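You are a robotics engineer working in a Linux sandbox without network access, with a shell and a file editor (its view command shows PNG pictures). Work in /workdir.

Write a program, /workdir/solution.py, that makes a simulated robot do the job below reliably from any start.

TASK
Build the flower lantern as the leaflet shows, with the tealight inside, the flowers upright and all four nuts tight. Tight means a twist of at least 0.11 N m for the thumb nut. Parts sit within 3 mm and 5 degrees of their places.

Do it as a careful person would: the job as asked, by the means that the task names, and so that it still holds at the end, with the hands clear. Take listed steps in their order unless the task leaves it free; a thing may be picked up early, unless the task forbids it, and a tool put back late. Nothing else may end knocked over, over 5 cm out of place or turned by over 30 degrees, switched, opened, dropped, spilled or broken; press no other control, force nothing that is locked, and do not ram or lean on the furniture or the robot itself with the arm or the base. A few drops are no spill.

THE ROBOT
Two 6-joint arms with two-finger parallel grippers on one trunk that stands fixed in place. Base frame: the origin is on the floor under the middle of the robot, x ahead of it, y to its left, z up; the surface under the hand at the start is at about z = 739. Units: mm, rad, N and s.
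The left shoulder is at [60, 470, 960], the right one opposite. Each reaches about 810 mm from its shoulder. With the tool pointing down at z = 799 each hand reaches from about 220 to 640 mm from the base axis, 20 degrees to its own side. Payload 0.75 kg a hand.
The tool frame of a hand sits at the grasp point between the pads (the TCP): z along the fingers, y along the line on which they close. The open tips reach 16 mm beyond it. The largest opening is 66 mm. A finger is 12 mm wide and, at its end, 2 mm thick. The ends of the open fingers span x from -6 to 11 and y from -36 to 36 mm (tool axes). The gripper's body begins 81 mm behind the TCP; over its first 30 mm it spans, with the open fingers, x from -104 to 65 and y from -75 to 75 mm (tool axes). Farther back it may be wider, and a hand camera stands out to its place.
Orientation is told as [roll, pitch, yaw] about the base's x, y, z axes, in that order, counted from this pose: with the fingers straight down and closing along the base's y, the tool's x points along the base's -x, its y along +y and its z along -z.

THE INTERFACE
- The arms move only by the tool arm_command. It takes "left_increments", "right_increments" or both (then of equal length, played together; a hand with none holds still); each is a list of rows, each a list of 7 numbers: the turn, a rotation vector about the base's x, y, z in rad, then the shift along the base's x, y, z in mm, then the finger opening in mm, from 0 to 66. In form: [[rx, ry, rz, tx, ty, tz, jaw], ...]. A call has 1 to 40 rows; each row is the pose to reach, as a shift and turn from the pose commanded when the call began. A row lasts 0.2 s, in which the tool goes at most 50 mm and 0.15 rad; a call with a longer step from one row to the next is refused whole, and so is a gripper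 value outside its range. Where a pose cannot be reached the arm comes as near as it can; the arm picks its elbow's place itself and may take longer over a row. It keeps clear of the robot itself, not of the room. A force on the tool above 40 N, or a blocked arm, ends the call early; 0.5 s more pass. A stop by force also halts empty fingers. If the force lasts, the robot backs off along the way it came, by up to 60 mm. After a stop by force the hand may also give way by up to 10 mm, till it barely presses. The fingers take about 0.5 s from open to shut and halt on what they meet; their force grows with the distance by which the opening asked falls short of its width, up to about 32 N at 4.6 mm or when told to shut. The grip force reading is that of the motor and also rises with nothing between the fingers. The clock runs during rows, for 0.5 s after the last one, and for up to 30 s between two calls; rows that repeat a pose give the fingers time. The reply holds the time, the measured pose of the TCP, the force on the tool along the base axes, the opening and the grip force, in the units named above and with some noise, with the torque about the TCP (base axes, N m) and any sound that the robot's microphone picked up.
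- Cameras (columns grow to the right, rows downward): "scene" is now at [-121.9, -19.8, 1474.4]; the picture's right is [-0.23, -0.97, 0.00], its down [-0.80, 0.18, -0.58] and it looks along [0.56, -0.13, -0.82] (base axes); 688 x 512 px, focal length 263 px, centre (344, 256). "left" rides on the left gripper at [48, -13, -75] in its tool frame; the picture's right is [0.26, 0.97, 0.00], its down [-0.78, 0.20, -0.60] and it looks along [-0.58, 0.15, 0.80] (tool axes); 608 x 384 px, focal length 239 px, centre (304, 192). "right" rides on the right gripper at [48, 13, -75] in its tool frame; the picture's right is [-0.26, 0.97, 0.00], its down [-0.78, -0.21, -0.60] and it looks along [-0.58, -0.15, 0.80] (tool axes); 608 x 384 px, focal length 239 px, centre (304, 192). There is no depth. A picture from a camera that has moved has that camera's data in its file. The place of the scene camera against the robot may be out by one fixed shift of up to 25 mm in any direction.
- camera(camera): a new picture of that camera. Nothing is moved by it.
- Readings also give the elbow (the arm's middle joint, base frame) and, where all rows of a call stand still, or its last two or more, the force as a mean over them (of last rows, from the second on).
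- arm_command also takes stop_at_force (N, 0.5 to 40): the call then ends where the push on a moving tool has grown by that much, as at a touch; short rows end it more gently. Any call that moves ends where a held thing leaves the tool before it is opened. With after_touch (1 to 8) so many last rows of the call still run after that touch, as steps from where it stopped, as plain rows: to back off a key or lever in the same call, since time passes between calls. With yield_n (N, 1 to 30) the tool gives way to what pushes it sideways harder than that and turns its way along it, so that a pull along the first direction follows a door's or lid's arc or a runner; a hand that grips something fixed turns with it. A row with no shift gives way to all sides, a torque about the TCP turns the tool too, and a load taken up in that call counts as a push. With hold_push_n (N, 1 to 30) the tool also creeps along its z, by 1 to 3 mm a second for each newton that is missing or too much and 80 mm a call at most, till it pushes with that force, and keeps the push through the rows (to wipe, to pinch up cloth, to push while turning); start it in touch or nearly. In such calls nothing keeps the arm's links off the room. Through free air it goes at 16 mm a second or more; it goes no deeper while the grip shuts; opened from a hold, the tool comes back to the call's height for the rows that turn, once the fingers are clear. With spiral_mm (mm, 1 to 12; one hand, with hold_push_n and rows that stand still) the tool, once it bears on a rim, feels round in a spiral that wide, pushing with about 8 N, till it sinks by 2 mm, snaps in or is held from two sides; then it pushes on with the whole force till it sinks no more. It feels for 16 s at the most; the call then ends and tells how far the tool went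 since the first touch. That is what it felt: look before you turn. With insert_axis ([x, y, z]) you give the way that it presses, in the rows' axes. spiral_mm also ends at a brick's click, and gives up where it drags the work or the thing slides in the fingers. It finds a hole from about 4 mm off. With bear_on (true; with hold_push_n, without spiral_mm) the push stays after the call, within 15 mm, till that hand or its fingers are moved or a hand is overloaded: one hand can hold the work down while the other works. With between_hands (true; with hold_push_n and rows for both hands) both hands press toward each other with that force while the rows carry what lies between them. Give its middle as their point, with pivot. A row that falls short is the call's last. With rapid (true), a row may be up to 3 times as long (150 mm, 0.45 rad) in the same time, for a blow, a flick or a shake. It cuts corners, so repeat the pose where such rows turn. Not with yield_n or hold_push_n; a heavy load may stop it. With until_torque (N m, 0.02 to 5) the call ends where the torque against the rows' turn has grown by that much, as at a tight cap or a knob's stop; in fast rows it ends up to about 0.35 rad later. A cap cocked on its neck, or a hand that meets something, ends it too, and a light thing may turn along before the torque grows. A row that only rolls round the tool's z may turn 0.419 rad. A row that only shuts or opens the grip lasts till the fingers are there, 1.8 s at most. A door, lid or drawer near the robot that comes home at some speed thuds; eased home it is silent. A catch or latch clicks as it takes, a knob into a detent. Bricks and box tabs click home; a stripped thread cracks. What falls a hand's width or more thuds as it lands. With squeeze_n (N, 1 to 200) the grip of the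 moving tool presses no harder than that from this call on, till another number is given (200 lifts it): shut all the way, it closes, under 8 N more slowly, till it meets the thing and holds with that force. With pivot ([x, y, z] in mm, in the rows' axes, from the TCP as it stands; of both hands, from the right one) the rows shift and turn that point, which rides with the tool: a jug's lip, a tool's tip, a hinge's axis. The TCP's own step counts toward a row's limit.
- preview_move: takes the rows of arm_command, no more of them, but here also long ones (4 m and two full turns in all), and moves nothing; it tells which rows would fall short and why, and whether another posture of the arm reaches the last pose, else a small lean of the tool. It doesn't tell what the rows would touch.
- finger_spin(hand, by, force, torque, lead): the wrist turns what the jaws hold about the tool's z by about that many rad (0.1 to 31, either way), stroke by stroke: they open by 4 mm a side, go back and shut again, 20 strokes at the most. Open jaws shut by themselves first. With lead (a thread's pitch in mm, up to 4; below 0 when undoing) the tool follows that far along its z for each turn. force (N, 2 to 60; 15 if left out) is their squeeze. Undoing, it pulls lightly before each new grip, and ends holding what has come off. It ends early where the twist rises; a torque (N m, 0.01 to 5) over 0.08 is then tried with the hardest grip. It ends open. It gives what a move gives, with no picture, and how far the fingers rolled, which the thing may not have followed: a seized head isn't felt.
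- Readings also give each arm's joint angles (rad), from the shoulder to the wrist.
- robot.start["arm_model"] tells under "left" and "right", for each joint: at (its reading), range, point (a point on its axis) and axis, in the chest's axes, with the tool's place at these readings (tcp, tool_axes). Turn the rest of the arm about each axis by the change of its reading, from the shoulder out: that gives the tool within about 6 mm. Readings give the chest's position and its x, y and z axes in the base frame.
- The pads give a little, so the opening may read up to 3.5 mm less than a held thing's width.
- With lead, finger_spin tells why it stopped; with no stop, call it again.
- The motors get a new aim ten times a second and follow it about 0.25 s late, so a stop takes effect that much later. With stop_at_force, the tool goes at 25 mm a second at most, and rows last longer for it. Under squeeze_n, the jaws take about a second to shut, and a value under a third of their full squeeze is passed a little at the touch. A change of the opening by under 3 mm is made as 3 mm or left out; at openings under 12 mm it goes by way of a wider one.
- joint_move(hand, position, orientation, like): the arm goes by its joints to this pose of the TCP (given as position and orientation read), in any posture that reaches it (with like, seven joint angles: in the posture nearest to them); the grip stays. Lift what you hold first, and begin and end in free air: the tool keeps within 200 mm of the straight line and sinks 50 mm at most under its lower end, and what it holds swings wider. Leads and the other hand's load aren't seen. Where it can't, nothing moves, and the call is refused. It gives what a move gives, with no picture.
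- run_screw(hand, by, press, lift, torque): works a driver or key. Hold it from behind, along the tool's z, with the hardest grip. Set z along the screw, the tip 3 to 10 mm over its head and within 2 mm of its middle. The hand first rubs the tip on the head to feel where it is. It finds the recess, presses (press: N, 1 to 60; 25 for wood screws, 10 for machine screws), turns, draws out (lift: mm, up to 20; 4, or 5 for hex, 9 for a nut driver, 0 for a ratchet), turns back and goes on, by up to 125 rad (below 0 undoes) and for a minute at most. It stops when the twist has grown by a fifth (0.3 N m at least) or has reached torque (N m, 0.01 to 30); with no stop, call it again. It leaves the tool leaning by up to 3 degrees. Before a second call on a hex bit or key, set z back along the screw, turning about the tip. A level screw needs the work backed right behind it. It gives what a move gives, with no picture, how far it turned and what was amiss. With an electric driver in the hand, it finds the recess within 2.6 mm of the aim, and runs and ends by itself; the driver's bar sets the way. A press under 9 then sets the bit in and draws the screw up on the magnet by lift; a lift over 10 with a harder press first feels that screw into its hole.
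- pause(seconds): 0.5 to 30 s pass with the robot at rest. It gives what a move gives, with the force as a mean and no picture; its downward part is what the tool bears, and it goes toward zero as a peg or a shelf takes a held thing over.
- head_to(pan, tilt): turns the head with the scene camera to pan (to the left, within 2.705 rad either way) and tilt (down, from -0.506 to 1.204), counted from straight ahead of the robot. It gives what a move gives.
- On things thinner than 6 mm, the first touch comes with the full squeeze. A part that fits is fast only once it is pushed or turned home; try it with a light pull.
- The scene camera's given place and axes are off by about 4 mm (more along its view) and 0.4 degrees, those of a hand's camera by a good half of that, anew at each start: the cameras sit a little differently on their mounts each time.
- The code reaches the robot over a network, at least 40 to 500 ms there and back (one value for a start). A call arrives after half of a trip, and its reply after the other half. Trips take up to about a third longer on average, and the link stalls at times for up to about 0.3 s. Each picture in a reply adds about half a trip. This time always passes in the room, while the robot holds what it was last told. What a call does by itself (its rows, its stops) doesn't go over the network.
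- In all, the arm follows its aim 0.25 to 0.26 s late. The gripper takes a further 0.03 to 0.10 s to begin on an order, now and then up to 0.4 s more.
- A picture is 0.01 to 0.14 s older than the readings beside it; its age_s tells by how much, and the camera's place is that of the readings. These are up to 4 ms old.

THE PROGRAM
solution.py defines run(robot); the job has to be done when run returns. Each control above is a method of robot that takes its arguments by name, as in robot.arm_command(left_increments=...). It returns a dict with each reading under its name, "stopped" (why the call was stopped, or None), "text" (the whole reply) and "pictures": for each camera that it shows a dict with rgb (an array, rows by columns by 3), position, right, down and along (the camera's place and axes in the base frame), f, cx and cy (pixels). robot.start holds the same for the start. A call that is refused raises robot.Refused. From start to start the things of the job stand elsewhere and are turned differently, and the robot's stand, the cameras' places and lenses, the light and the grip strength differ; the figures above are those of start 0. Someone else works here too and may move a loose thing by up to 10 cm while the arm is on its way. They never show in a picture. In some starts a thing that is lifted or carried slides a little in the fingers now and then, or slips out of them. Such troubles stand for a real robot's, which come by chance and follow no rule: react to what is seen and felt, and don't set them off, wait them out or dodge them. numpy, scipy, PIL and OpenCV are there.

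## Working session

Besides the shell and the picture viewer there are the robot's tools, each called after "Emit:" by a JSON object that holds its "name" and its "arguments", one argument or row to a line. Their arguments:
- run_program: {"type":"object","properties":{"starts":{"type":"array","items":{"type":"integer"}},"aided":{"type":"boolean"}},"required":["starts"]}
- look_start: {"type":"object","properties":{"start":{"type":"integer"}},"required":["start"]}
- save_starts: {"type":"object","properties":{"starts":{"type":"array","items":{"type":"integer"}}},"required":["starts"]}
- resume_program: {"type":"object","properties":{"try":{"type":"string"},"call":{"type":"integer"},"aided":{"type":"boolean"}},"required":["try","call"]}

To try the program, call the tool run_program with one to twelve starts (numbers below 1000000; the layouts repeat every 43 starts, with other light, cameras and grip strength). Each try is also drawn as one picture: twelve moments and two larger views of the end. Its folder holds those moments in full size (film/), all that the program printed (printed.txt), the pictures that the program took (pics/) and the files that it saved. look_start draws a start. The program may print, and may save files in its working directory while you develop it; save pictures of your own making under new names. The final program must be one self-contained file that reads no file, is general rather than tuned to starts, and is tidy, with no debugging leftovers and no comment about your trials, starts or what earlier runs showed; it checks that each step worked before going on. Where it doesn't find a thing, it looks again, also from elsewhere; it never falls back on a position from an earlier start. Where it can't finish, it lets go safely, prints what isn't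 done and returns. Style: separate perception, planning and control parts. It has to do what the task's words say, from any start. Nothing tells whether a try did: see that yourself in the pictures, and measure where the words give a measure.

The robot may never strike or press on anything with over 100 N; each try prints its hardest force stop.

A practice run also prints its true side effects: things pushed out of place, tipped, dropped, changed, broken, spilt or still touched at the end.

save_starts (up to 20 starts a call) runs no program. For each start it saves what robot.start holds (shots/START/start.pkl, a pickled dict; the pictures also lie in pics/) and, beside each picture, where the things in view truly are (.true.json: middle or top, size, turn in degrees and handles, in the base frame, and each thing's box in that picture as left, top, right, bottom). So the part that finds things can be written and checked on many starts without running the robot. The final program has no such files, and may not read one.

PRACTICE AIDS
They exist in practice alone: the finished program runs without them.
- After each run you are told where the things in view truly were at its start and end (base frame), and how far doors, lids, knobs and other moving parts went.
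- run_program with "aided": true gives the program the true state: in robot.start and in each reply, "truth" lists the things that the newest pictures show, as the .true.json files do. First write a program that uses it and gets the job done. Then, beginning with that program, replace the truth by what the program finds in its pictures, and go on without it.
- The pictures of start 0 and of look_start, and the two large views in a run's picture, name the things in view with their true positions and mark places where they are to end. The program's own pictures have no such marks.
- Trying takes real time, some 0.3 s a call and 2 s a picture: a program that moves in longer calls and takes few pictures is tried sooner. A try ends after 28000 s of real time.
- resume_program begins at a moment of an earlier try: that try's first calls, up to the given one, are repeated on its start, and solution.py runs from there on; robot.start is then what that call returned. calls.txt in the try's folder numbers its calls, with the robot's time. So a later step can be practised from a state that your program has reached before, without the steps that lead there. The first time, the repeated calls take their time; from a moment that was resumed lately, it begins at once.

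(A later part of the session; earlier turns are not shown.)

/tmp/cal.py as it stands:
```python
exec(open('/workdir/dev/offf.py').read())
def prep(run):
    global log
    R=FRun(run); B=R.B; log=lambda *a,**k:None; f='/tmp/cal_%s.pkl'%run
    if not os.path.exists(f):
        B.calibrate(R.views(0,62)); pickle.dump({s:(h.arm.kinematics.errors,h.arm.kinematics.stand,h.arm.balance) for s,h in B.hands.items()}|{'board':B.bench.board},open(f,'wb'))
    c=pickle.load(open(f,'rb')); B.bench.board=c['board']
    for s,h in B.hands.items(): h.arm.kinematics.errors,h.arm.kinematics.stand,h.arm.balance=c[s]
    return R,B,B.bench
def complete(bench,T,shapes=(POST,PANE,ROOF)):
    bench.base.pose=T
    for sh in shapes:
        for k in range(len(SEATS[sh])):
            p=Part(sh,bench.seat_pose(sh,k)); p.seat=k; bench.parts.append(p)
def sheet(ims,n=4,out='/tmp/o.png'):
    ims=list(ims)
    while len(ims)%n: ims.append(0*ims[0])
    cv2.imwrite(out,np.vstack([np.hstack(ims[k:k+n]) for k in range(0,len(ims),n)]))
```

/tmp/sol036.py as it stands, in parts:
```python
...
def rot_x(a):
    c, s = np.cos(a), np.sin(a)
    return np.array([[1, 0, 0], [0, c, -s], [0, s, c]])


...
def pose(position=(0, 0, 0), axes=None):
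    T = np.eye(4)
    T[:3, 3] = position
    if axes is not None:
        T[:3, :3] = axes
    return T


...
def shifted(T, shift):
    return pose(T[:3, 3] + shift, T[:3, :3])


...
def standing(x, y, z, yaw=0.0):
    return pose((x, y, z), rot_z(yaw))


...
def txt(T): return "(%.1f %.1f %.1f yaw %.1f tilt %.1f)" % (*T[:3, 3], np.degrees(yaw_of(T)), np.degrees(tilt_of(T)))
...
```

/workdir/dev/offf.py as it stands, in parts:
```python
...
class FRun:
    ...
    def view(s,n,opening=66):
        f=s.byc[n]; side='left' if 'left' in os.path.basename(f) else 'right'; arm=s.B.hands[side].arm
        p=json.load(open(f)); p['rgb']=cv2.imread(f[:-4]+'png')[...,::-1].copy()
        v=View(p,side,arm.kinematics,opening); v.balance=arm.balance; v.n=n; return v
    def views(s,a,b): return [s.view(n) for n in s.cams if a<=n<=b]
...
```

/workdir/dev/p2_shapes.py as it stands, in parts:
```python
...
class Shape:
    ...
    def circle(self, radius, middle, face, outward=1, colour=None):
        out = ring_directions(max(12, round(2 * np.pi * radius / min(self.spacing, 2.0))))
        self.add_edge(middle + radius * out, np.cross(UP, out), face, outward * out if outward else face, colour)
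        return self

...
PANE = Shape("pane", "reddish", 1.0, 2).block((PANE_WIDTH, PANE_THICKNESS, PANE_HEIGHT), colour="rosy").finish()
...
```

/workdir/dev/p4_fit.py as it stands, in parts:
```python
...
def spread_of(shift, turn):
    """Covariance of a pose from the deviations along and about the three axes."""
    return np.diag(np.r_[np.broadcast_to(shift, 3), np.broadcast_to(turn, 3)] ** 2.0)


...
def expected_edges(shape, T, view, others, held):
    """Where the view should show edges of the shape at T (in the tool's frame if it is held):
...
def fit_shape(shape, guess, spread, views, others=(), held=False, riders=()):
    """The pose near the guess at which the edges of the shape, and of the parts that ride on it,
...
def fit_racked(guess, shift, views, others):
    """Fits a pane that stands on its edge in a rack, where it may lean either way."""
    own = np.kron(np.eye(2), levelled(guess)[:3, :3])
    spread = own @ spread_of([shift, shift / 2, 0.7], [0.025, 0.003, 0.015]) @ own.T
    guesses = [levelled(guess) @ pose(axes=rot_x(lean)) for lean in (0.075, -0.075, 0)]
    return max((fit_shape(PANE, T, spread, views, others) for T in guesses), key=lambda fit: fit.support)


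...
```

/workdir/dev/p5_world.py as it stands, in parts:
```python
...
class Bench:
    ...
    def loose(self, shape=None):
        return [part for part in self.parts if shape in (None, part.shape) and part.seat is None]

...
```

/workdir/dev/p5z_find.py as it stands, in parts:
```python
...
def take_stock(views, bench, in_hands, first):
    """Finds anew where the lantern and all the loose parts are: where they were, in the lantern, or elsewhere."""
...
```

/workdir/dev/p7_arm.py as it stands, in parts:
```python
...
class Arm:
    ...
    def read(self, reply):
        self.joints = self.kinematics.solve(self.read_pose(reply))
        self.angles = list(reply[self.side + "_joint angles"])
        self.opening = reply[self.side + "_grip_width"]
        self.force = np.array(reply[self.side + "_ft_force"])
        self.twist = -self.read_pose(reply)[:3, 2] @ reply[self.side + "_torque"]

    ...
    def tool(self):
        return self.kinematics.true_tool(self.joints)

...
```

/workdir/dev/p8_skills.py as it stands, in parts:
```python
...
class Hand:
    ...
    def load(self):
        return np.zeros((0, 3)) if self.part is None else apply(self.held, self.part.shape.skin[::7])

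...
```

View /tmp/o.png

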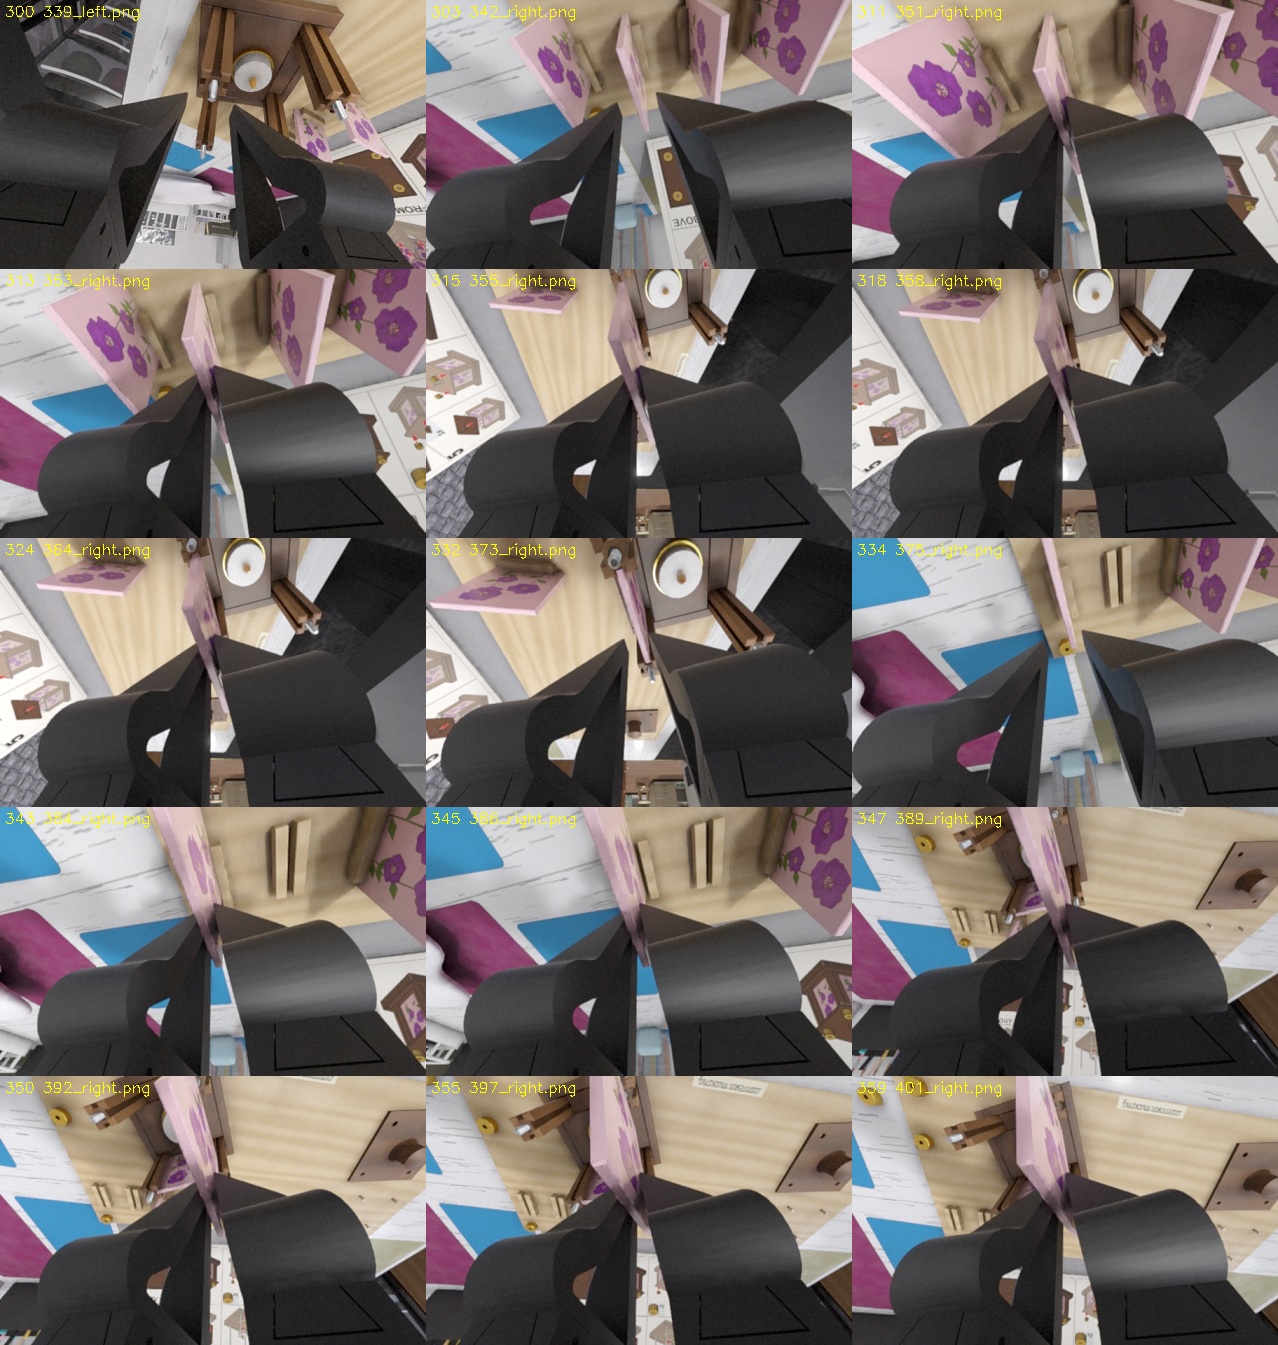

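```bash
cd /workdir; export OMP_NUM_THREADS=1 OPENBLAS_NUM_THREADS=1; cat dev/offf.py; cat > /tmp/b326.py <<'E'
exec(open('/tmp/cal.py').read())
import json,glob
R,B,bench=prep('049_start326')
seen=set()
for f in glob.glob('shots/326/**/*.true.json',recursive=True):
    d=json.load(open(f))
    for t in (d if isinstance(d,list) else d.get('things',d)):
        if 'pane' in str(t.get('name')) and t['name'] not in seen: seen.add(t['name']); print({k:v for k,v in t.items() if k!='box'})
for n in (303,311,334,343,345):
    T=R.view(n,2).tool; print(n,txt(T),'x',T[:3,0].round(2),'y',T[:3,1].round(2),'z',T[:3,2].round(2))
E
python3 /tmp/b326.py
```

```text
# offline replay of the perception of a FINAL-build run (no logs): needs shots/START/start.pkl
exec(open('/workdir/dev/lib.py').read())
import json,re
debug=lambda *a,**k:None
class Rob: pass
class FRun:
    def __init__(s,run):
        s.dir='/workdir/runs/'+run; n=run.split('start')[1]
        r=Rob(); r.start=pickle.load(open('/workdir/shots/%s/start.pkl'%n,'rb')); s.B=Builder(r)
        s.cams=[int(l.split()[0]) for l in open(s.dir+'/calls.txt') if l.split()[-1]=='camera']
        pics=sorted((int(os.path.basename(f).split('_')[0]),os.path.getmtime(f),f) for f in glob.glob(s.dir+'/pics/*.json') if 'true' not in f and not os.path.basename(f).startswith('000_'))
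        assert len(pics)==len(s.cams),(len(pics),len(s.cams))
        s.byc=dict(zip(s.cams,[p[2] for p in pics]))
    def view(s,n,opening=66):
        f=s.byc[n]; side='left' if 'left' in os.path.basename(f) else 'right'; arm=s.B.hands[side].arm
        p=json.load(open(f)); p['rgb']=cv2.imread(f[:-4]+'png')[...,::-1].copy()
        v=View(p,side,arm.kinematics,opening); v.balance=arm.balance; v.n=n; return v
    def views(s,a,b): return [s.view(n) for n in s.cams if a<=n<=b]
def crop(v,c,r=45,size=400,text=None):
    p,d=v.project(np.array(c,float)); rp=r*v.f/d; s=size/2/rp; M=np.array([[s,0,size/2-p[0]*s],[0,s,size/2-p[1]*s]])
    im=cv2.warpAffine(v.rgb[...,::-1].copy(),M,(size,size),flags=cv2.INTER_CUBIC); im=((im/255.)**0.6*255).astype(np.uint8)
    cv2.putText(im,text or str(v.n),(4,16),0,0.55,(0,255,255),2); return im
{'name': 'flower pane', 'centre': [545.0, -40.0, 793.0], 'size': [68.0, 4.0, 85.0], 'yaw': 0.0, 'tilt': 2, 'foot_top_z': [750.0, 836.0]}
303 (534.17 -161.80 868.54 yaw 24.90 tilt 169.65) x [-0.98  0.02 -0.18] y [0.02 1.   0.04] z [ 0.18  0.04 -0.98]
311 (542.43 -163.11 823.49 yaw 36.78 tilt 170.12) x [-0.99  0.02 -0.16] y [0.01 1.   0.06] z [ 0.16  0.05 -0.99]
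334 (538.15 -218.94 870.21 yaw 41.15 tilt 174.12) x [-1.    0.02 -0.1 ] y [0.02 1.   0.04] z [ 0.1   0.04 -0.99]
343 (540.00 -213.08 822.36 yaw -75.07 tilt 173.49) x [-1.    0.01 -0.09] y [ 0.02  1.   -0.07] z [ 0.09 -0.07 -0.99]
345 (539.08 -213.38 844.39 yaw -79.42 tilt 173.63) x [-1.    0.01 -0.09] y [ 0.02  1.   -0.07] z [ 0.08 -0.07 -0.99]
```

```bash
cd /workdir; export OMP_NUM_THREADS=1 OPENBLAS_NUM_THREADS=1; cat > /tmp/b326.py <<'E'
exec(open('/tmp/cal.py').read())
import json,glob
R,B,bench=prep('049_start326')
seen=set()
for f in glob.glob('shots/326/**/*.true.json',recursive=True):
    d=json.load(open(f))
    for t in (d if isinstance(d,list) else d.get('things',d)):
        k=(t['name'],tuple(t.get('centre',())))
        if ('pane' in t['name'] or 'rack' in t['name']) and k not in seen: seen.add(k); print({k:v for k,v in t.items() if k!='box'})
take_stock(R.views(0,62),bench,[],True)
for p in bench.loose(PANE): print('pane',txt(p.pose),p.pose[:3,2].round(3))
for p in bench.racks: print('rack',txt(p.pose))
pane=min(bench.loose(PANE),key=lambda p:abs(p.pose[1,3]+213))
ims=[]
for n,o in ((303,22),(311,2),(313,2),(315,2),(332,15),(334,22),(343,2)):
    v=R.view(n,o); f=fit_racked(pane.pose,3.0,[v],[]); print(n,txt(f.pose),f.pose[:3,2].round(3),'%.2f %d'%(f.support,f.seen))
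    im=((v.rgb[...,::-1]/255.)**0.7*255).astype(np.uint8).copy()
    for h,col in ((pane.pose,(0,0,255)),(f.pose,(0,255,0))):
        for q in expected_edges(PANE,h,v,[],False)[0]: cv2.circle(im,tuple(int(a) for a in q),1,col,-1)
    cv2.putText(im,str(n),(4,16),0,0.55,(0,255,255),2); ims.append(im[:260])
sheet(ims,2)
E
python3 /tmp/b326.py
```

```text
{'name': 'flower pane', 'centre': [545.0, -40.0, 793.0], 'size': [68.0, 4.0, 85.0], 'yaw': 0.0, 'tilt': 2, 'foot_top_z': [750.0, 836.0]}
{'name': 'flower pane', 'centre': [545.0, -96.0, 793.0], 'size': [68.0, 4.0, 85.0], 'yaw': 0.0, 'tilt': 2, 'foot_top_z': [750.0, 836.0]}
{'name': 'flower pane', 'centre': [545.0, -152.0, 793.0], 'size': [68.0, 4.0, 85.0], 'yaw': 0.0, 'tilt': 2, 'foot_top_z': [750.0, 836.0]}
{'name': 'flower pane', 'centre': [545.0, -208.0, 793.0], 'size': [68.0, 4.0, 85.0], 'yaw': 0.0, 'tilt': 2, 'foot_top_z': [750.0, 836.0]}
pane (540.24 -214.44 748.97 yaw -0.81 tilt 2.14) [-0.   -0.04  1.  ]
pane (541.11 -158.00 748.87 yaw -0.93 tilt 2.31) [-0.   -0.04  1.  ]
pane (542.13 -101.85 748.67 yaw -0.79 tilt 2.27) [-0.   -0.04  1.  ]
pane (560.20 -214.60 749.10 yaw -0.82 tilt 2.21) [-0.   -0.04  1.  ]
rack (540.24 -214.44 749.43 yaw -0.81 tilt 0.00)
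rack (541.11 -158.00 749.43 yaw -0.93 tilt 0.00)
rack (542.13 -101.85 749.43 yaw -0.79 tilt 0.00)
303 (545.86 -218.14 749.11 yaw -2.12 tilt 2.33) [0.   0.04 1.  ] 0.58 405
311 (544.84 -220.14 749.66 yaw -1.32 tilt 4.26) [0.   0.07 1.  ] 0.52 510
313 (545.24 -219.63 749.72 yaw -1.81 tilt 3.00) [0.   0.05 1.  ] 0.54 482
315 (540.24 -214.44 748.97 yaw -0.81 tilt 4.30) [-0.   -0.07  1.  ] 0.00 0
332 (540.24 -214.44 748.97 yaw -0.81 tilt 4.30) [-0.   -0.07  1.  ] 0.00 0
334 (538.99 -219.35 750.02 yaw -1.00 tilt 3.46) [0.   0.06 1.  ] 0.70 516
343 (539.76 -215.71 748.65 yaw -1.42 tilt 6.93) [0.   0.12 0.99] 0.71 211
```

View /tmp/o.png

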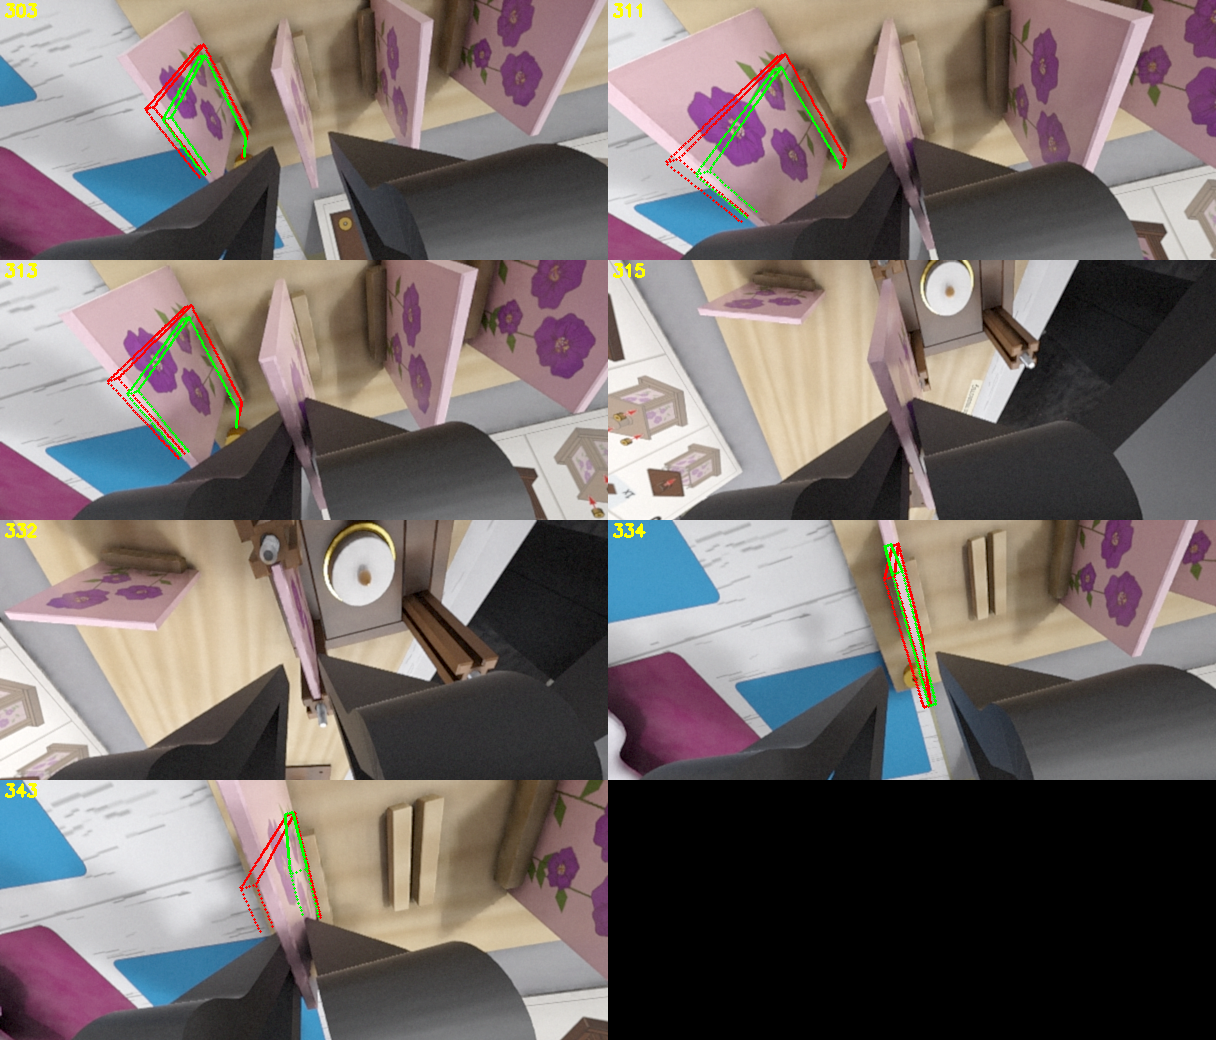

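```bash
cd /workdir; export OMP_NUM_THREADS=1 OPENBLAS_NUM_THREADS=1; cat > /tmp/c326.py <<'E'
exec(open('/tmp/cal.py').read())
R,B,bench=prep('049_start326')
print([(n,os.path.basename(R.byc[n])[4],R.view(n).tool[:3,3].round().astype(int).tolist()) for n in R.cams if 50<n<305])
T0=standing(540.2,-214.4,749.2,np.radians(-0.8))@pose(axes=rot_x(0.04))
for n in R.cams:
    if n>334: break
    v=R.view(n,22)
    if len(expected_edges(PANE,T0,v,[],False)[0])<60: continue
    fs=[fit_shape(PANE,shifted(T0,(dx,0,0)),spread_of([4,2,1],[.02,.003,.015]),[v]) for dx in (-40,-30,-20,-10,0,10,20)]
    f=max(fs,key=lambda f:f.support); print(n,v.side,txt(f.pose),'%.2f %d'%(f.support,f.seen))
E
python3 /tmp/c326.py; cat dev/p5z_find.py
```

```text
[(51, 'r', [400, -213, 951]), (53, 'r', [293, -142, 1020]), (55, 'r', [251, -141, 979]), (57, 'r', [351, -162, 954]), (59, 'r', [450, -152, 947]), (61, 'r', [396, -310, 1010]), (64, 'l', [476, 76, 860]), (74, 'l', [492, 98, 818]), (76, 'l', [465, 113, 818]), (78, 'l', [442, 130, 818]), (80, 'l', [418, 152, 817]), (85, 'l', [419, 152, 862]), (87, 'l', [334, 110, 821]), (92, 'l', [339, 105, 774]), (94, 'l', [338, 105, 799]), (96, 'l', [468, 121, 912]), (99, 'l', [469, 122, 808]), (106, 'l', [469, 122, 839]), (109, 'r', [558, -219, 869]), (120, 'r', [535, -216, 867]), (123, 'l', [563, 347, 872]), (128, 'l', [580, 347, 831]), (130, 'l', [580, 347, 856]), (132, 'l', [513, 179, 967]), (135, 'l', [513, 88, 955]), (143, 'l', [512, 89, 856]), (151, 'l', [514, 87, 890]), (153, 'l', [571, 276, 875]), (159, 'l', [579, 275, 829]), (161, 'l', [580, 275, 854]), (163, 'l', [435, 71, 969]), (166, 'l', [434, 71, 955]), (173, 'l', [435, 70, 855]), (181, 'l', [436, 68, 889]), (183, 'l', [502, 347, 876]), (189, 'l', [505, 348, 829]), (191, 'l', [505, 348, 854]),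 (193, 'l', [497, 168, 967]), (196, 'l', [498, 168, 955]), (205, 'l', [497, 167, 854]), (212, 'l', [498, 167, 887]), (214, 'l', [504, 276, 874]), (219, 'l', [504, 276, 829]), (221, 'l', [505, 276, 853]), (223, 'l', [419, 145, 971]), (226, 'l', [420, 145, 953]), (233, 'l', [419, 146, 854]), (243, 'l', [420, 145, 888]), (246, 'r', [362, -21, 810]), (251, 'r', [360, -19, 768]), (253, 'r', [360, -20, 790]), (255, 'r', [409, -227, 798]), (261, 'r', [408, -227, 811]), (263, 'r', [336, -122, 813]), (268, 'r', [335, -122, 767]), (270, 'r', [335, -122, 790]), (272, 'r', [364, -285, 787]), (278, 'r', [363, -286, 801]), (281, 'l', [416, 161, 877]), (300, 'l', [347, -50, 882]), (303, 'r', [534, -162, 869])]
32 left (540.51 -215.38 748.95 yaw -1.58 tilt 1.33) 0.61 229
37 right (509.11 -212.19 749.28 yaw 0.04 tilt 1.12) 0.21 193
41 right (543.87 -213.04 749.09 yaw -0.12 tilt 2.63) 0.75 102
43 right (540.70 -213.13 749.01 yaw -1.37 tilt 3.00) 0.90 328
45 right (540.26 -214.80 748.71 yaw -0.68 tilt 1.77) 0.93 245
47 right (539.79 -213.93 749.04 yaw -1.19 tilt 2.35) 0.89 238
49 right (540.23 -214.40 749.14 yaw -0.80 tilt 2.09) 0.82 354
51 right (540.30 -214.54 749.20 yaw -0.93 tilt 2.31) 0.92 385
53 right (540.78 -214.93 748.46 yaw -0.47 tilt 1.66) 0.77 337
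59 right (540.43 -215.85 749.15 yaw -2.68 tilt 2.04) 0.73 183
87 left (538.18 -213.52 749.05 yaw -0.71 tilt 3.59) 0.73 193
92 left (538.03 -213.53 749.31 yaw -0.52 tilt 2.82) 0.61 108
94 left (538.00 -213.90 749.18 yaw -0.74 tilt 3.51) 0.74 168
109 right (538.68 -214.14 749.51 yaw -0.94 tilt 2.26) 0.87 470
120 right (519.18 -214.09 750.51 yaw -1.67 tilt 0.28) 0.87 492
135 left (539.83 -214.49 749.18 yaw -0.84 tilt 2.56) 0.48 54
143 left (553.95 -210.86 746.00 yaw -0.67 tilt 1.49) 0.56 114
151 left (555.70 -215.19 748.84 yaw -0.87 tilt 1.91) 0.51 95
163 left (520.55 -211.99 748.36 yaw -1.02 tilt 1.44) 0.76 187
166 left (520.48 -213.20 748.45 yaw -0.73 tilt 0.36) 0.81 217
173 left (520.50 -212.70 748.92 yaw -0.79 tilt 2.89) 0.81 324
181 left (519.96 -212.84 749.28 yaw -0.49 tilt 1.74) 0.77 223
223 left (520.91 -213.64 748.79 yaw -1.18 tilt 0.35) 0.78 223
226 left (521.41 -213.31 750.19 yaw -1.13 tilt 3.33) 0.74 208
233 left (520.47 -213.45 748.94 yaw -0.71 tilt 2.53) 0.65 196
243 left (520.44 -212.84 748.84 yaw -0.52 tilt 2.07) 0.79 305
255 right (521.06 -213.92 749.30 yaw -1.50 tilt 0.13) 0.89 331
261 right (522.42 -214.11 748.92 yaw -1.89 tilt 0.13) 0.88 317
272 right (522.05 -213.38 749.05 yaw -1.59 tilt 0.09) 0.83 273
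278 right (521.82 -213.76 749.83 yaw -1.55 tilt 0.09) 0.84 318
281 left (511.47 -213.84 748.96 yaw -0.83 tilt 2.55) 0.73 133
303 right (520.96 -214.44 748.83 yaw -1.80 tilt 0.40) 0.69 625
311 right (501.16 -214.29 749.05 yaw -1.55 tilt 0.84) 0.74 421
313 right (520.84 -215.35 749.30 yaw -1.74 tilt 0.50) 0.68 712
334 right (506.12 -214.00 751.48 yaw -1.16 tilt 0.45) 0.91 402


# ======================================================================================
# Perception: finding the board and the parts
# ======================================================================================

FINGER_TINT = np.array([1.05, 1.0, 0.96], np.float32)


def white_balance(views):
    """The gains that make the pale, nearly grey things in one camera's views neutral.
    The hand's own dark fingers give the first guess, so that the board's pale wood doesn't pass for grey."""
    fingers = np.vstack([cv2.blur(view.rgb.astype(np.float32), (5, 5))[::4, ::4][view.free[::4, ::4] == 0] for view in views])
    pixels = np.vstack([view.rgb[::4, ::4][view.free[::4, ::4] > 0] for view in views]).astype(np.float32)
    pixels = pixels[(pixels.min(1) > 90) & (pixels.max(1) < 250)]
    gains = FINGER_TINT / np.median(fingers, 0)
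    for allowed in (0.12, 0.08, 0.08):
        tints = np.diff(np.log(pixels * gains), axis=1)
        pale = np.median(pixels[np.linalg.norm(tints, axis=1) < allowed], 0)
        gains = 188 / pale
    return gains


class Votes:
    """How far the views agree that each point of a grid has each colour."""

    def __init__(self, views, low, high, step):
        self.step = step
        self.points = np.mgrid[tuple(slice(a, b, step) for a, b in zip(low, high))].transpose(3, 1, 2, 0).astype(np.float32)
        self.shares = np.zeros((len(COLOURS), *self.points.shape[:3]), np.float32)
        weights = np.full(self.points.shape[:3], 0.3, np.float32)
        for view in views:
            colours = view.colours
            for level, points in enumerate(self.points):
                pixels, depth = view.project(points)
                weight = sample(view.free, pixels, cv2.INTER_NEAREST) * (depth > 60) * np.clip(300 / depth.clip(1), 0, 1.5) ** 2
                weights[level] += weight
                for shares, colour in zip(self.shares, colours[:-1]):
                    shares[level] += weight * sample(colour, pixels) / 255
        self.shares /= weights

    def match(self, shape, axes, foot):
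        """For each place of the grid's plan, how well the shape fits there with these axes and
        with its origin at the height foot."""
        middle = axes @ shape.middle
        half = int(shape.bound / self.step) + 3
        plan = np.mgrid[-half:half + 1, -half:half + 1, 0:1][..., 0].transpose(1, 2, 0) * self.step
        inner, outer = np.zeros((2, *self.points.shape[1:3]))
        counts = np.full(2, 1e-6)
        for shares, height in zip(self.shares[COLOURS.index(shape.colour)], self.points[:, 0, 0, 2]):
            if abs(height - foot - middle[2]) < shape.bound + 10:
                local = (plan + middle * [1, 1, 0] + UP * (height - foot)) @ axes
                outside = np.min([outside_by(planes, local) for planes in shape.solids], 0)
                for k, (total, mask) in enumerate(((inner, outside < 0.4), (outer, (outside > 5) & (outside < 11) & (height > foot)))):
                    if mask.any():
                        total += cv2.filter2D(shares, -1, mask.astype(np.float32), borderType=cv2.BORDER_CONSTANT)
                        counts[k] += mask.sum()
        return inner / counts[0] - 0.8 * outer / counts[1]

    def forget(self, part):
        """Takes out the votes that a known part accounts for."""
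        near = np.linalg.norm(self.points - part.middle, axis=-1) < part.shape.bound + 14
        local = apply(inverse(part.pose), self.points[near])
        if part.shape is BASE:  # with all the space under the roof
            local[:, 2] -= local[:, 2].clip(max=POST_TOP - BASE_TOP)
        margin = 12 if part.shape is NUT else 8 if part.shape is BASE else 5
        near[near] = np.min([outside_by(planes, local) for planes in part.shape.solids], 0) < margin
        self.shares[:, near] = 0

    def candidates(self, shape, attitudes, count):
        """The best (score, pose) of the shape over the (axes, foot) given, no two at one place."""
        scores = np.array([self.match(shape, axes, foot) for axes, foot in attitudes])
        best, found = scores.max(0), []
        for _ in range(count):
            i, j = np.unravel_index(best.argmax(), best.shape)
            axes, foot = attitudes[scores[:, i, j].argmax()]
            place = self.points[0, i, j]
            found.append((best[i, j], pose([*(place - axes @ shape.middle)[:2], foot], axes)))
            best[np.linalg.norm(self.points[0] - place, axis=-1) < max(15, 0.7 * shape.radius)] = -1
        return found


def find_board(views):
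    """The pose of the middle of the board's top."""
    votes = Votes(views, (100, -600, TABLE + 5), (800, 600, TABLE + 6), 5.0)
    guess = votes.candidates(BOARD, [(rot_z(yaw), TABLE) for yaw in np.arange(-0.3, 0.31, 0.03)], 1)[0][1]
    fit = fit_shape(BOARD, guess, spread_of([6, 6, 3], [0.01, 0.01, 0.02]), views)
    if fit.support < 0.3:
        raise Trouble("the board was not found")
    return fit.pose @ pose(UP * BOARD_SIZE[2])


FLAME = Shape("flame", "flame", 2.0, 0).drum(3.5, 12).finish()
FLAME_FOOT = TEALIGHT_HEIGHT + 3


def resting(shape, axes, ground):
    """The height of the origin of a shape that lies on the ground with these axes."""
    return ground - (shape.skin @ axes[2]).min()


def flat_guesses(shape, votes, bench, count, fallen):
    """Likely poses of a part with flat sides, in lists of one: standing or, a post, fallen."""
    step = 10 / shape.bound
    turns = [rot_z(yaw) for yaw in np.arange(0, 2 * np.pi / shape.turns, 0.4 if shape is POST else step)]
    attitudes = [(axes, bench.level) for axes in turns]
    if fallen and shape is not PANE:
        turns += [rot_z(yaw) @ rot_x(np.pi / 2) for yaw in np.arange(0, np.pi, step) if shape is POST]
        attitudes = [(axes, resting(shape, axes, ground)) for axes in turns for ground in (bench.level, bench.level - BOARD_SIZE[2])]
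    return [(score, [T]) for score, T in votes.candidates(shape, attitudes, count)]


def round_guesses(shape, votes, bench, count):
    """Lists of likely poses of a nut or the tealight: upright, tipped over the board's edge, or on its side."""
    mark, anchor = (NUT, NUT.middle) if shape is NUT else (FLAME, FLAME.middle + UP * FLAME_FOOT)
    feet = [*(bench.level + anchor[2] - mark.middle[2] - np.arange(0, 13 if shape is NUT else 25, 3)),
            *(roof.pose[2, 3] + ROOF_PLATE + 4 for roof in bench.built(ROOF))]
    guesses = []
    for score, T in votes.candidates(mark, [(np.eye(3), foot) for foot in feet], count):
        point = apply(T, mark.middle)
        turns = [np.eye(3)]
        if bench.beyond_edge(point) > -shape.radius:
            turns += [rot(lean * np.cross(UP, bench.outward(point))) for lean in (0.3, 0.55, 0.8)]
        turns += [rot(np.pi / 2 * out) for out in ring_directions(12)[:6 if shape is NUT else 12]]
        guesses.append((score, [pose(point - axes @ anchor, axes) for axes in turns]))
    return guesses


def nearest_views(views, point, count):
    """The views that show a point from nearest."""
    showing = [view for view in views if view.shows(point)]
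    return sorted(showing, key=lambda view: np.linalg.norm(view.eye - point))[:count]


def fit_loose(shape, poses, views, bench):
    """The best fit of a loose part, from some poses at one place."""
    near, best = nearest_views(views, apply(poses[0], shape.middle), 6), Fit(poses[0])
    for T in poses:
        lean = 0.03 if shape is PANE else 0.004 if shape.turns and tilt_of(T) < 0.1 else 0.1
        spread = spread_of([2.5, 2.5, 0.7 if shape.turns else 2], [lean, lean, 0.2 if shape is POST else 0.08])
        fit = fit_shape(shape, T, carried(spread, T[:3, 3] - apply(T, shape.middle)), near, bench.others())
        if shape is PANE and fit.support > 0.45:
            fit = max(fit, fit_racked(fit.pose, 2.0, near, bench.others()), key=lambda fit: fit.support)
        if fit.seen > 150 and fit.support > best.support + 0.02:
            best = fit
        if best.support > (0.75 if shape is NUT else 0.6) and tilt_of(best.pose) < 0.15 and bench.beyond_edge(best.pose[:3, 3]) < -3:
            break
    return best


def accept(shape, fit, bench, least):
    """Adds a fitted part to the bench if it is well supported, rests on something and is a new one."""
    part = Part(shape, fit.pose)
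    log("  ", shape.name, "0.00", txt(fit.pose @ pose(shape.middle)), "%.2f %d" % (fit.support, fit.seen))
    if (fit.support > least and bench.missing(shape) and bench.bears(part)
            and all(np.linalg.norm(part.middle - other.middle) > 16 for other in bench.parts)):
        bench.parts.append(part)


def find_parts(shape, views, votes, bench, fallen):
    """Adds to the bench the missing parts of a shape that the views show."""
    count, doubtful = bench.missing(shape) + 4, []
    for score, poses in flat_guesses(shape, votes, bench, count, fallen) if shape.turns else round_guesses(shape, votes, bench, count):
        if bench.missing(shape) and score > 0.1:
            doubtful.append(fit_loose(shape, poses, views, bench))
            accept(shape, doubtful[-1], bench, 0.72)
    for fit in sorted(doubtful, key=lambda fit: -fit.support) if bench.missing(shape) else ():
        on_leaflet = shape.turns and bench.beyond_edge(fit.pose[:3, 3]) > 25  # where its drawings pass for parts
        accept(shape, fit, bench, 0.65 if on_leaflet else {ROOF: 0.38, NUT: 0.45}.get(shape, 0.48))


def swung(T, pivot, most):
    """T, and T turned ever farther about an upright axis through the pivot."""
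    angles = sorted(0.12 * np.arange(-int(most / 0.12), int(most / 0.12) + 1), key=abs)
    return [standing(*pivot, angle) @ pose(-np.array(pivot)) @ T for angle in angles]


def fit_lantern(guesses, spread, views, bench, *ignored):
    """The best fit of the base with what is built on it; the first good one ends the search."""
    best, others, riders = Fit(None), bench.others(*bench.lantern(), *ignored), bench.riders()
    for T in guesses:
        near = views if len(views) < 3 else nearest_views(views, apply(T, BASE.middle), 5)
        fit = fit_shape(BASE, levelled(T), spread, near, others, riders=riders)
        log("   lantern", txt(fit.pose), mm(difference(fit.pose, bench.base.pose)), "%.2f %d" % (fit.support, fit.seen))
        if best.pose is None or fit.support > best.support + 0.02:
            best = fit
        if best.support > (0.58 if bench.built(ROOF) else 0.68):
            break
    return best


def find_lantern(views, votes, bench):
    """Finds the base, with what is built on it, where it was or else anywhere."""
    last = bench.base.pose
    mark, height = (ROOF, POST_TOP) if bench.built(ROOF) else (BASE, 0)
    attitudes = [(rot_z(yaw), bench.level + height) for yaw in np.arange(0, np.pi / 2, 0.1)]
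    guesses = [raised(T, -height) @ turn for _, T in votes.candidates(mark, attitudes, 2)
               for turn in sorted(symmetries(BASE), key=lambda turn: abs(wrap(yaw_of(T @ turn) - yaw_of(last))))]
    symmetric = all(len(bench.built(shape)) in (0, len(SEATS[shape])) for shape in SEATS)
    best = fit_lantern([last, *guesses[::4 if symmetric else 1]], spread_of([4, 4, 0.7], [0.003, 0.003, 0.08]), views, bench)
    if best.support < 0.42:
        raise Trouble("the lantern's base was not found")
    bench.move_base(best.pose)


def look_at_seat(shape, seat, views, bench, others, least, slack):
    """The part that the views show at or just over a seat, or None. Its seat is set if it seems less than slack over it."""
    best, lean = Fit(None), 0.04 if shape is TEALIGHT else 0.01
    near = views if len(views) < 3 else nearest_views(views, bench.seat_pose(shape, seat)[:3, 3], 6)
    for height in (0, 5):
        guess = raised(bench.seat_pose(shape, seat), height)
        fit = fit_shape(shape, guess, spread_of([0.7, 0.7, 2], [lean, lean, 0.1 if shape is POST else 0.01]), near, others)
        if fit.support > best.support + 0.05:
            best = fit
    if best.support < least:
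        return None
    part, off = Part(shape, best.pose), difference(best.pose, bench.seat_pose(shape, seat))
    log("   at seat", shape.name, seat, mm(off), "%.2f %d" % (best.support, best.seen))
    if shape is NUT and off[2] < ENTRY[NUT] or off[2] < slack and tilt_of(best.pose) < 0.03 * slack:
        part.seat, part.pose = seat, raised(bench.seat_pose(shape, seat), off[2] * (shape is NUT))
    return part


def nut_from_seat(nut, seat, view, bench):
    """How far beside its seat, and how far over it, a held nut is. The lantern is fitted in the same view,
    because the nut may have drawn it along or tipped it."""
    base = bench.base.pose
    spread = carried(spread_of(2.0, [0.02, 0.02, 0.06]), base[:3, 3] - bench.seat_pose(NUT, seat)[:3, 3])
    fit = fit_shape(BASE, base, spread, [view], [nut], riders=bench.riders())
    off = apply(inverse(fit.pose @ SEATS[NUT][seat]), nut.pose[:3, 3])
    log("   from seat", off, "%.2f" % fit.support)
    return np.hypot(*off[:2]), off[2]


def take_stock(views, bench, in_hands, first):
    """Finds anew where the lantern and all the loose parts are: where they were, in the lantern, or elsewhere."""
    middle = bench.board[:3, 3]
    votes = Votes(views, middle - [200, 420, 9], middle + [240, 420, 150 if bench.built(ROOF) else 90], 4.0)
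    known = [part for part in bench.loose() if part not in (bench.base, *in_hands)]
    bench.parts = [part for part in bench.lantern() if part.shape is not NUT or part.tight] + in_hands
    find_lantern(views, votes, bench)
    nuts = bench.built(NUT)
    if any(look_at_seat(NUT, nut.seat, views, bench, bench.others(nut), 0.3, 0) is None for nut in nuts):
        bench.parts = [part for part in bench.parts if part not in nuts]  # the lantern has swung round
    for part in known:
        accept(part.shape, fit_loose(part.shape, [part.pose], views, bench), bench, 0.66)
    shape = bench.due()
    for seat in bench.open_seats(shape) if shape and not first else ():
        if bench.missing(shape):
            bench.parts += filter(None, [look_at_seat(shape, seat, views, bench, bench.others(), 0.4 if shape is NUT else 0.6, 2.8)])
    for shape in (ROOF, POST, PANE, NUT, TEALIGHT):
        if bench.missing(shape):
            for part in bench.parts:
                votes.forget(part)
            find_parts(shape, views, votes, bench, fallen=not first)
    for pane in bench.loose(PANE) if first else ():
        if not bench.racks_of(pane):
            bench.racks.append(Part(RACK, standing(*pane.pose[:2, 3], bench.level, yaw_of(pane.pose))))
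```

```bash
cd /workdir; cat dev/p5_world.py; sed -n 262,296p dev/p6_plan.py
```

```text
# ======================================================================================
# What is known of the bench
# ======================================================================================

TABLE = 739.0
RACK = Shape("rack", "tan", 4.0, 2).block((52, 18, 13)).finish()
POST_TOP = POCKET_FLOOR + POST_HEIGHT

# Where the parts belong, in the base's frame, in the leaflet's order.
SEATS = {
    TEALIGHT: [pose(UP * BASE_TOP)],
    POST: [pose(place + UP * POCKET_FLOOR) for place in ROD_PLACES],
    PANE: [standing(0, 0, BASE_TOP, k * np.pi / 2) @ pose((0, 40, 0)) for k in range(4)],
    ROOF: [pose(UP * POST_TOP)],
    NUT: [pose(place + UP * (POST_TOP + ROOF_PLATE)) for place in ROD_PLACES],
}
# How far above its seat a part first meets what guides it there.
ENTRY = {TEALIGHT: RING_TOP - BASE_TOP, POST: ROD_TOP - POCKET_FLOOR, PANE: POST_TOP - BASE_TOP,
         ROOF: ROD_TOP - POST_TOP, NUT: ROD_TOP - POST_TOP - ROOF_PLATE}


def steps_from(shape):
    return list(SEATS)[list(SEATS).index(shape):]


class Part:
    """A thing at its pose; seat is its number among SEATS once it is built in."""

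    def __init__(self, shape, T):
        self.shape, self.pose, self.seat = shape, T, None
        self.tight = self.retried = False

    @property
    def middle(self):
        return apply(self.pose, self.shape.middle)

    @property
    def skin(self):
        return apply(self.pose, self.shape.skin)


class Bench:
    """The board, the parts and the panes' racks."""

    def __init__(self):
        self.board = pose((450, 0, TABLE + BOARD_SIZE[2]))  # the middle of its top, until it is found
        self.base = Part(BASE, self.board)
        self.parts, self.racks = [self.base], []

    @property
    def level(self):
        return self.board[2, 3]

    def loose(self, shape=None):
        return [part for part in self.parts if shape in (None, part.shape) and part.seat is None]

    def fallen(self):
        """The nuts that lie loose on the roof."""
        return [nut for nut in self.loose(NUT) if nut.pose[2, 3] > self.level + POST_TOP]

    def built(self, shape=None):
        return [part for part in self.parts if shape in (None, part.shape) and part.seat is not None]

    def lantern(self):
        return [self.base, *self.built()]

    def open_seats(self, shape):
        return [k for k in range(len(SEATS[shape])) if k not in [part.seat for part in self.built(shape)]]

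    def slack_nuts(self):
        return [nut for nut in self.built(NUT) if not nut.tight]

    def unfinished(self, shape):
        """The seats of a shape that are open, or whose nut isn't tight."""
        return self.open_seats(shape) + [nut.seat for nut in self.slack_nuts() if shape is NUT]

    def missing(self, shape):
        return len(SEATS[shape]) - sum(part.shape is shape for part in self.parts)

    def due(self):
        """The shape that is to be built in next, or None."""
        return next((shape for shape in SEATS if self.unfinished(shape)), None)

    def riders(self):
        """The parts that are built in, with their poses in the base's frame."""
        return [Part(part.shape, inverse(self.base.pose) @ part.pose) for part in self.built()]

    def seat_pose(self, shape, seat):
        return self.base.pose @ SEATS[shape][seat]

    def racks_of(self, pane):
        """The rack in which a pane stands, in a list, or none."""
        return [rack for rack in self.racks if (abs(apply(inverse(rack.pose), pane.pose[:3, 3])) < [55, 12, 12]).all()]

    def others(self, *parts):
        return [part for part in self.parts + self.racks if part not in parts]

    def move_base(self, T):
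        change, self.base.pose = T @ inverse(self.base.pose), T
        for part in self.built():
            part.pose = change @ part.pose

    def beyond_edge(self, points):
        """How far points lie outside the board's outline."""
        return (abs(apply(inverse(self.board), points)[..., :2]) - BOARD_SIZE[:2] / 2).max(-1)

    def outward(self, point):
        """The direction in which the board's nearest edge faces."""
        local = apply(inverse(self.board), point)[:2]
        axis = np.argmax(abs(local) - BOARD_SIZE[:2] / 2)
        return self.board[:3, axis] * np.sign(local[axis])

    def height_over_ground(self, points):
        """The distance of points from the board or the table."""
        over = points[..., 2] - self.level
        return np.minimum(np.maximum(over, self.beyond_edge(points)), over + BOARD_SIZE[2])

    def bears(self, part):
        """Whether a loose part rests on the board or the table, or on the roof between the rods."""
        local = apply(inverse(self.base.pose), part.skin) - UP * (POST_TOP + ROOF_PLATE)
        on_roof = abs(local[:, 2].min()) < 5 and 6 < np.linalg.norm((ROD_PLACES - local.mean(0))[:, :2], axis=1).min() < 50
        return abs(self.height_over_ground(part.skin).min()) < 6 or on_roof and bool(self.built(ROOF))

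    def ceiling(self):
        """The height above which all is clear."""
        return max([self.level + ROD_TOP] + [part.pose[2, 3] + part.shape.height for part in self.built()]) + 18

    def neighbours(self, part):
        """The loose parts near one, the nearest first."""
        gaps = {other: np.linalg.norm(other.middle - part.middle) for other in self.bench.loose() if other.shape is not BASE}
        return [other for other in sorted(gaps, key=gaps.get) if other is not part and gaps[other] < 160]

    def hindering(self, part):
        """The fewest loose neighbours, other than panes, that keep the hands from a part."""
        near = [other for other in self.neighbours(part) if other.shape is not PANE]
        groups = (group for count in range(3) for group in itertools.combinations(near, count))
        return next((group for group in groups if any(self.takes(part, *group))), ())

    def sliding(self, pane, hemmed_in=None):
        """The (side, grip, pane, shift) that slides a pane along its rack, away from a part or else to the middle;
        None if it is there or can't be slid."""
        for rack in self.bench.racks_of(pane):
            along = rack.pose[:3, 0]
            goal = 0 if hemmed_in is None else PANE_SLIDE * np.sign(along @ (rack.middle - hemmed_in.middle))
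            left = goal - along @ (pane.middle - rack.middle)
            takes = list(self.takes(pane)) if abs(left) > 12 else []
            if takes:
                return (*min(takes, key=lambda take: take[0])[1:], pane, left * along)

    def next_slide(self):
        """Panes that keep the hands from the tealight are slid away from it, and back once it is built in."""
        slides = map(self.sliding, self.bench.loose(PANE) if self.bench.built(TEALIGHT) else ())
        for part in self.bench.loose(TEALIGHT):
            near = self.neighbours(part)
            if not any(self.takes(part)) and not self.hindering(part) and any(self.takes(part, *near)):
                slides = (self.sliding(other, part) for other in near if other.shape is PANE)
        return next(filter(None, slides), None)

    def handles(self):
        """The grips by which the lantern can be dragged, in lists of one width."""
        bench, leans = self.bench, np.radians(np.arange(-40, 41, 10))
```

```bash
cd /workdir; export OMP_NUM_THREADS=1 OPENBLAS_NUM_THREADS=1; cat > /tmp/d326.py <<'E'
exec(open('/tmp/cal.py').read())
R,B,bench=prep(sys.argv[1])
log=lambda *a,**k:print(*a) if 'pane' in a else None
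take_stock(R.views(0,62),bench,[],True)
for p in bench.loose(PANE): print('pane',txt(p.pose))
E
time python3 /tmp/d326.py 049_start326
```

```text
Traceback (most recent call last):
  File "/tmp/d326.py", line 4, in <module>
    take_stock(R.views(0,62),bench,[],True)
    ~~~~~~~~~~^^^^^^^^^^^^^^^^^^^^^^^^^^^^^
  File "/workdir/dev/p5z_find.py", line 241, in take_stock
    find_lantern(views, votes, bench)
    ~~~~~~~~~~~~^^^^^^^^^^^^^^^^^^^^^
  File "/workdir/dev/p5z_find.py", line 200, in find_lantern
    best = fit_lantern([last, *guesses[::4 if symmetric else 1]], spread_of([4, 4, 0.7], [0.003, 0.003, 0.08]), views, bench)
  File "/workdir/dev/p5z_find.py", line 184, in fit_lantern
    log("   lantern", txt(fit.pose), mm(difference(fit.pose, bench.base.pose)), "%.2f %d" % (fit.support, fit.seen))
    ~~~^^^^^^^^^^^^^^^^^^^^^^^^^^^^^^^^^^^^^^^^^^^^^^^^^^^^^^^^^^^^^^^^^^^^^^^^^^^^^^^^^^^^^^^^^^^^^^^^^^^^^^^^^^^^^
  File "/tmp/d326.py", line 3, in <lambda>
    log=lambda *a,**k:print(*a) if 'pane' in a else None
                                   ^^^^^^^^^^^
ValueError: The truth value of an array with more than one element is ambiguous. Use a.any() or a.all()

real	0m4.708s
user	0m4.612s
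sys	0m0.112s
```

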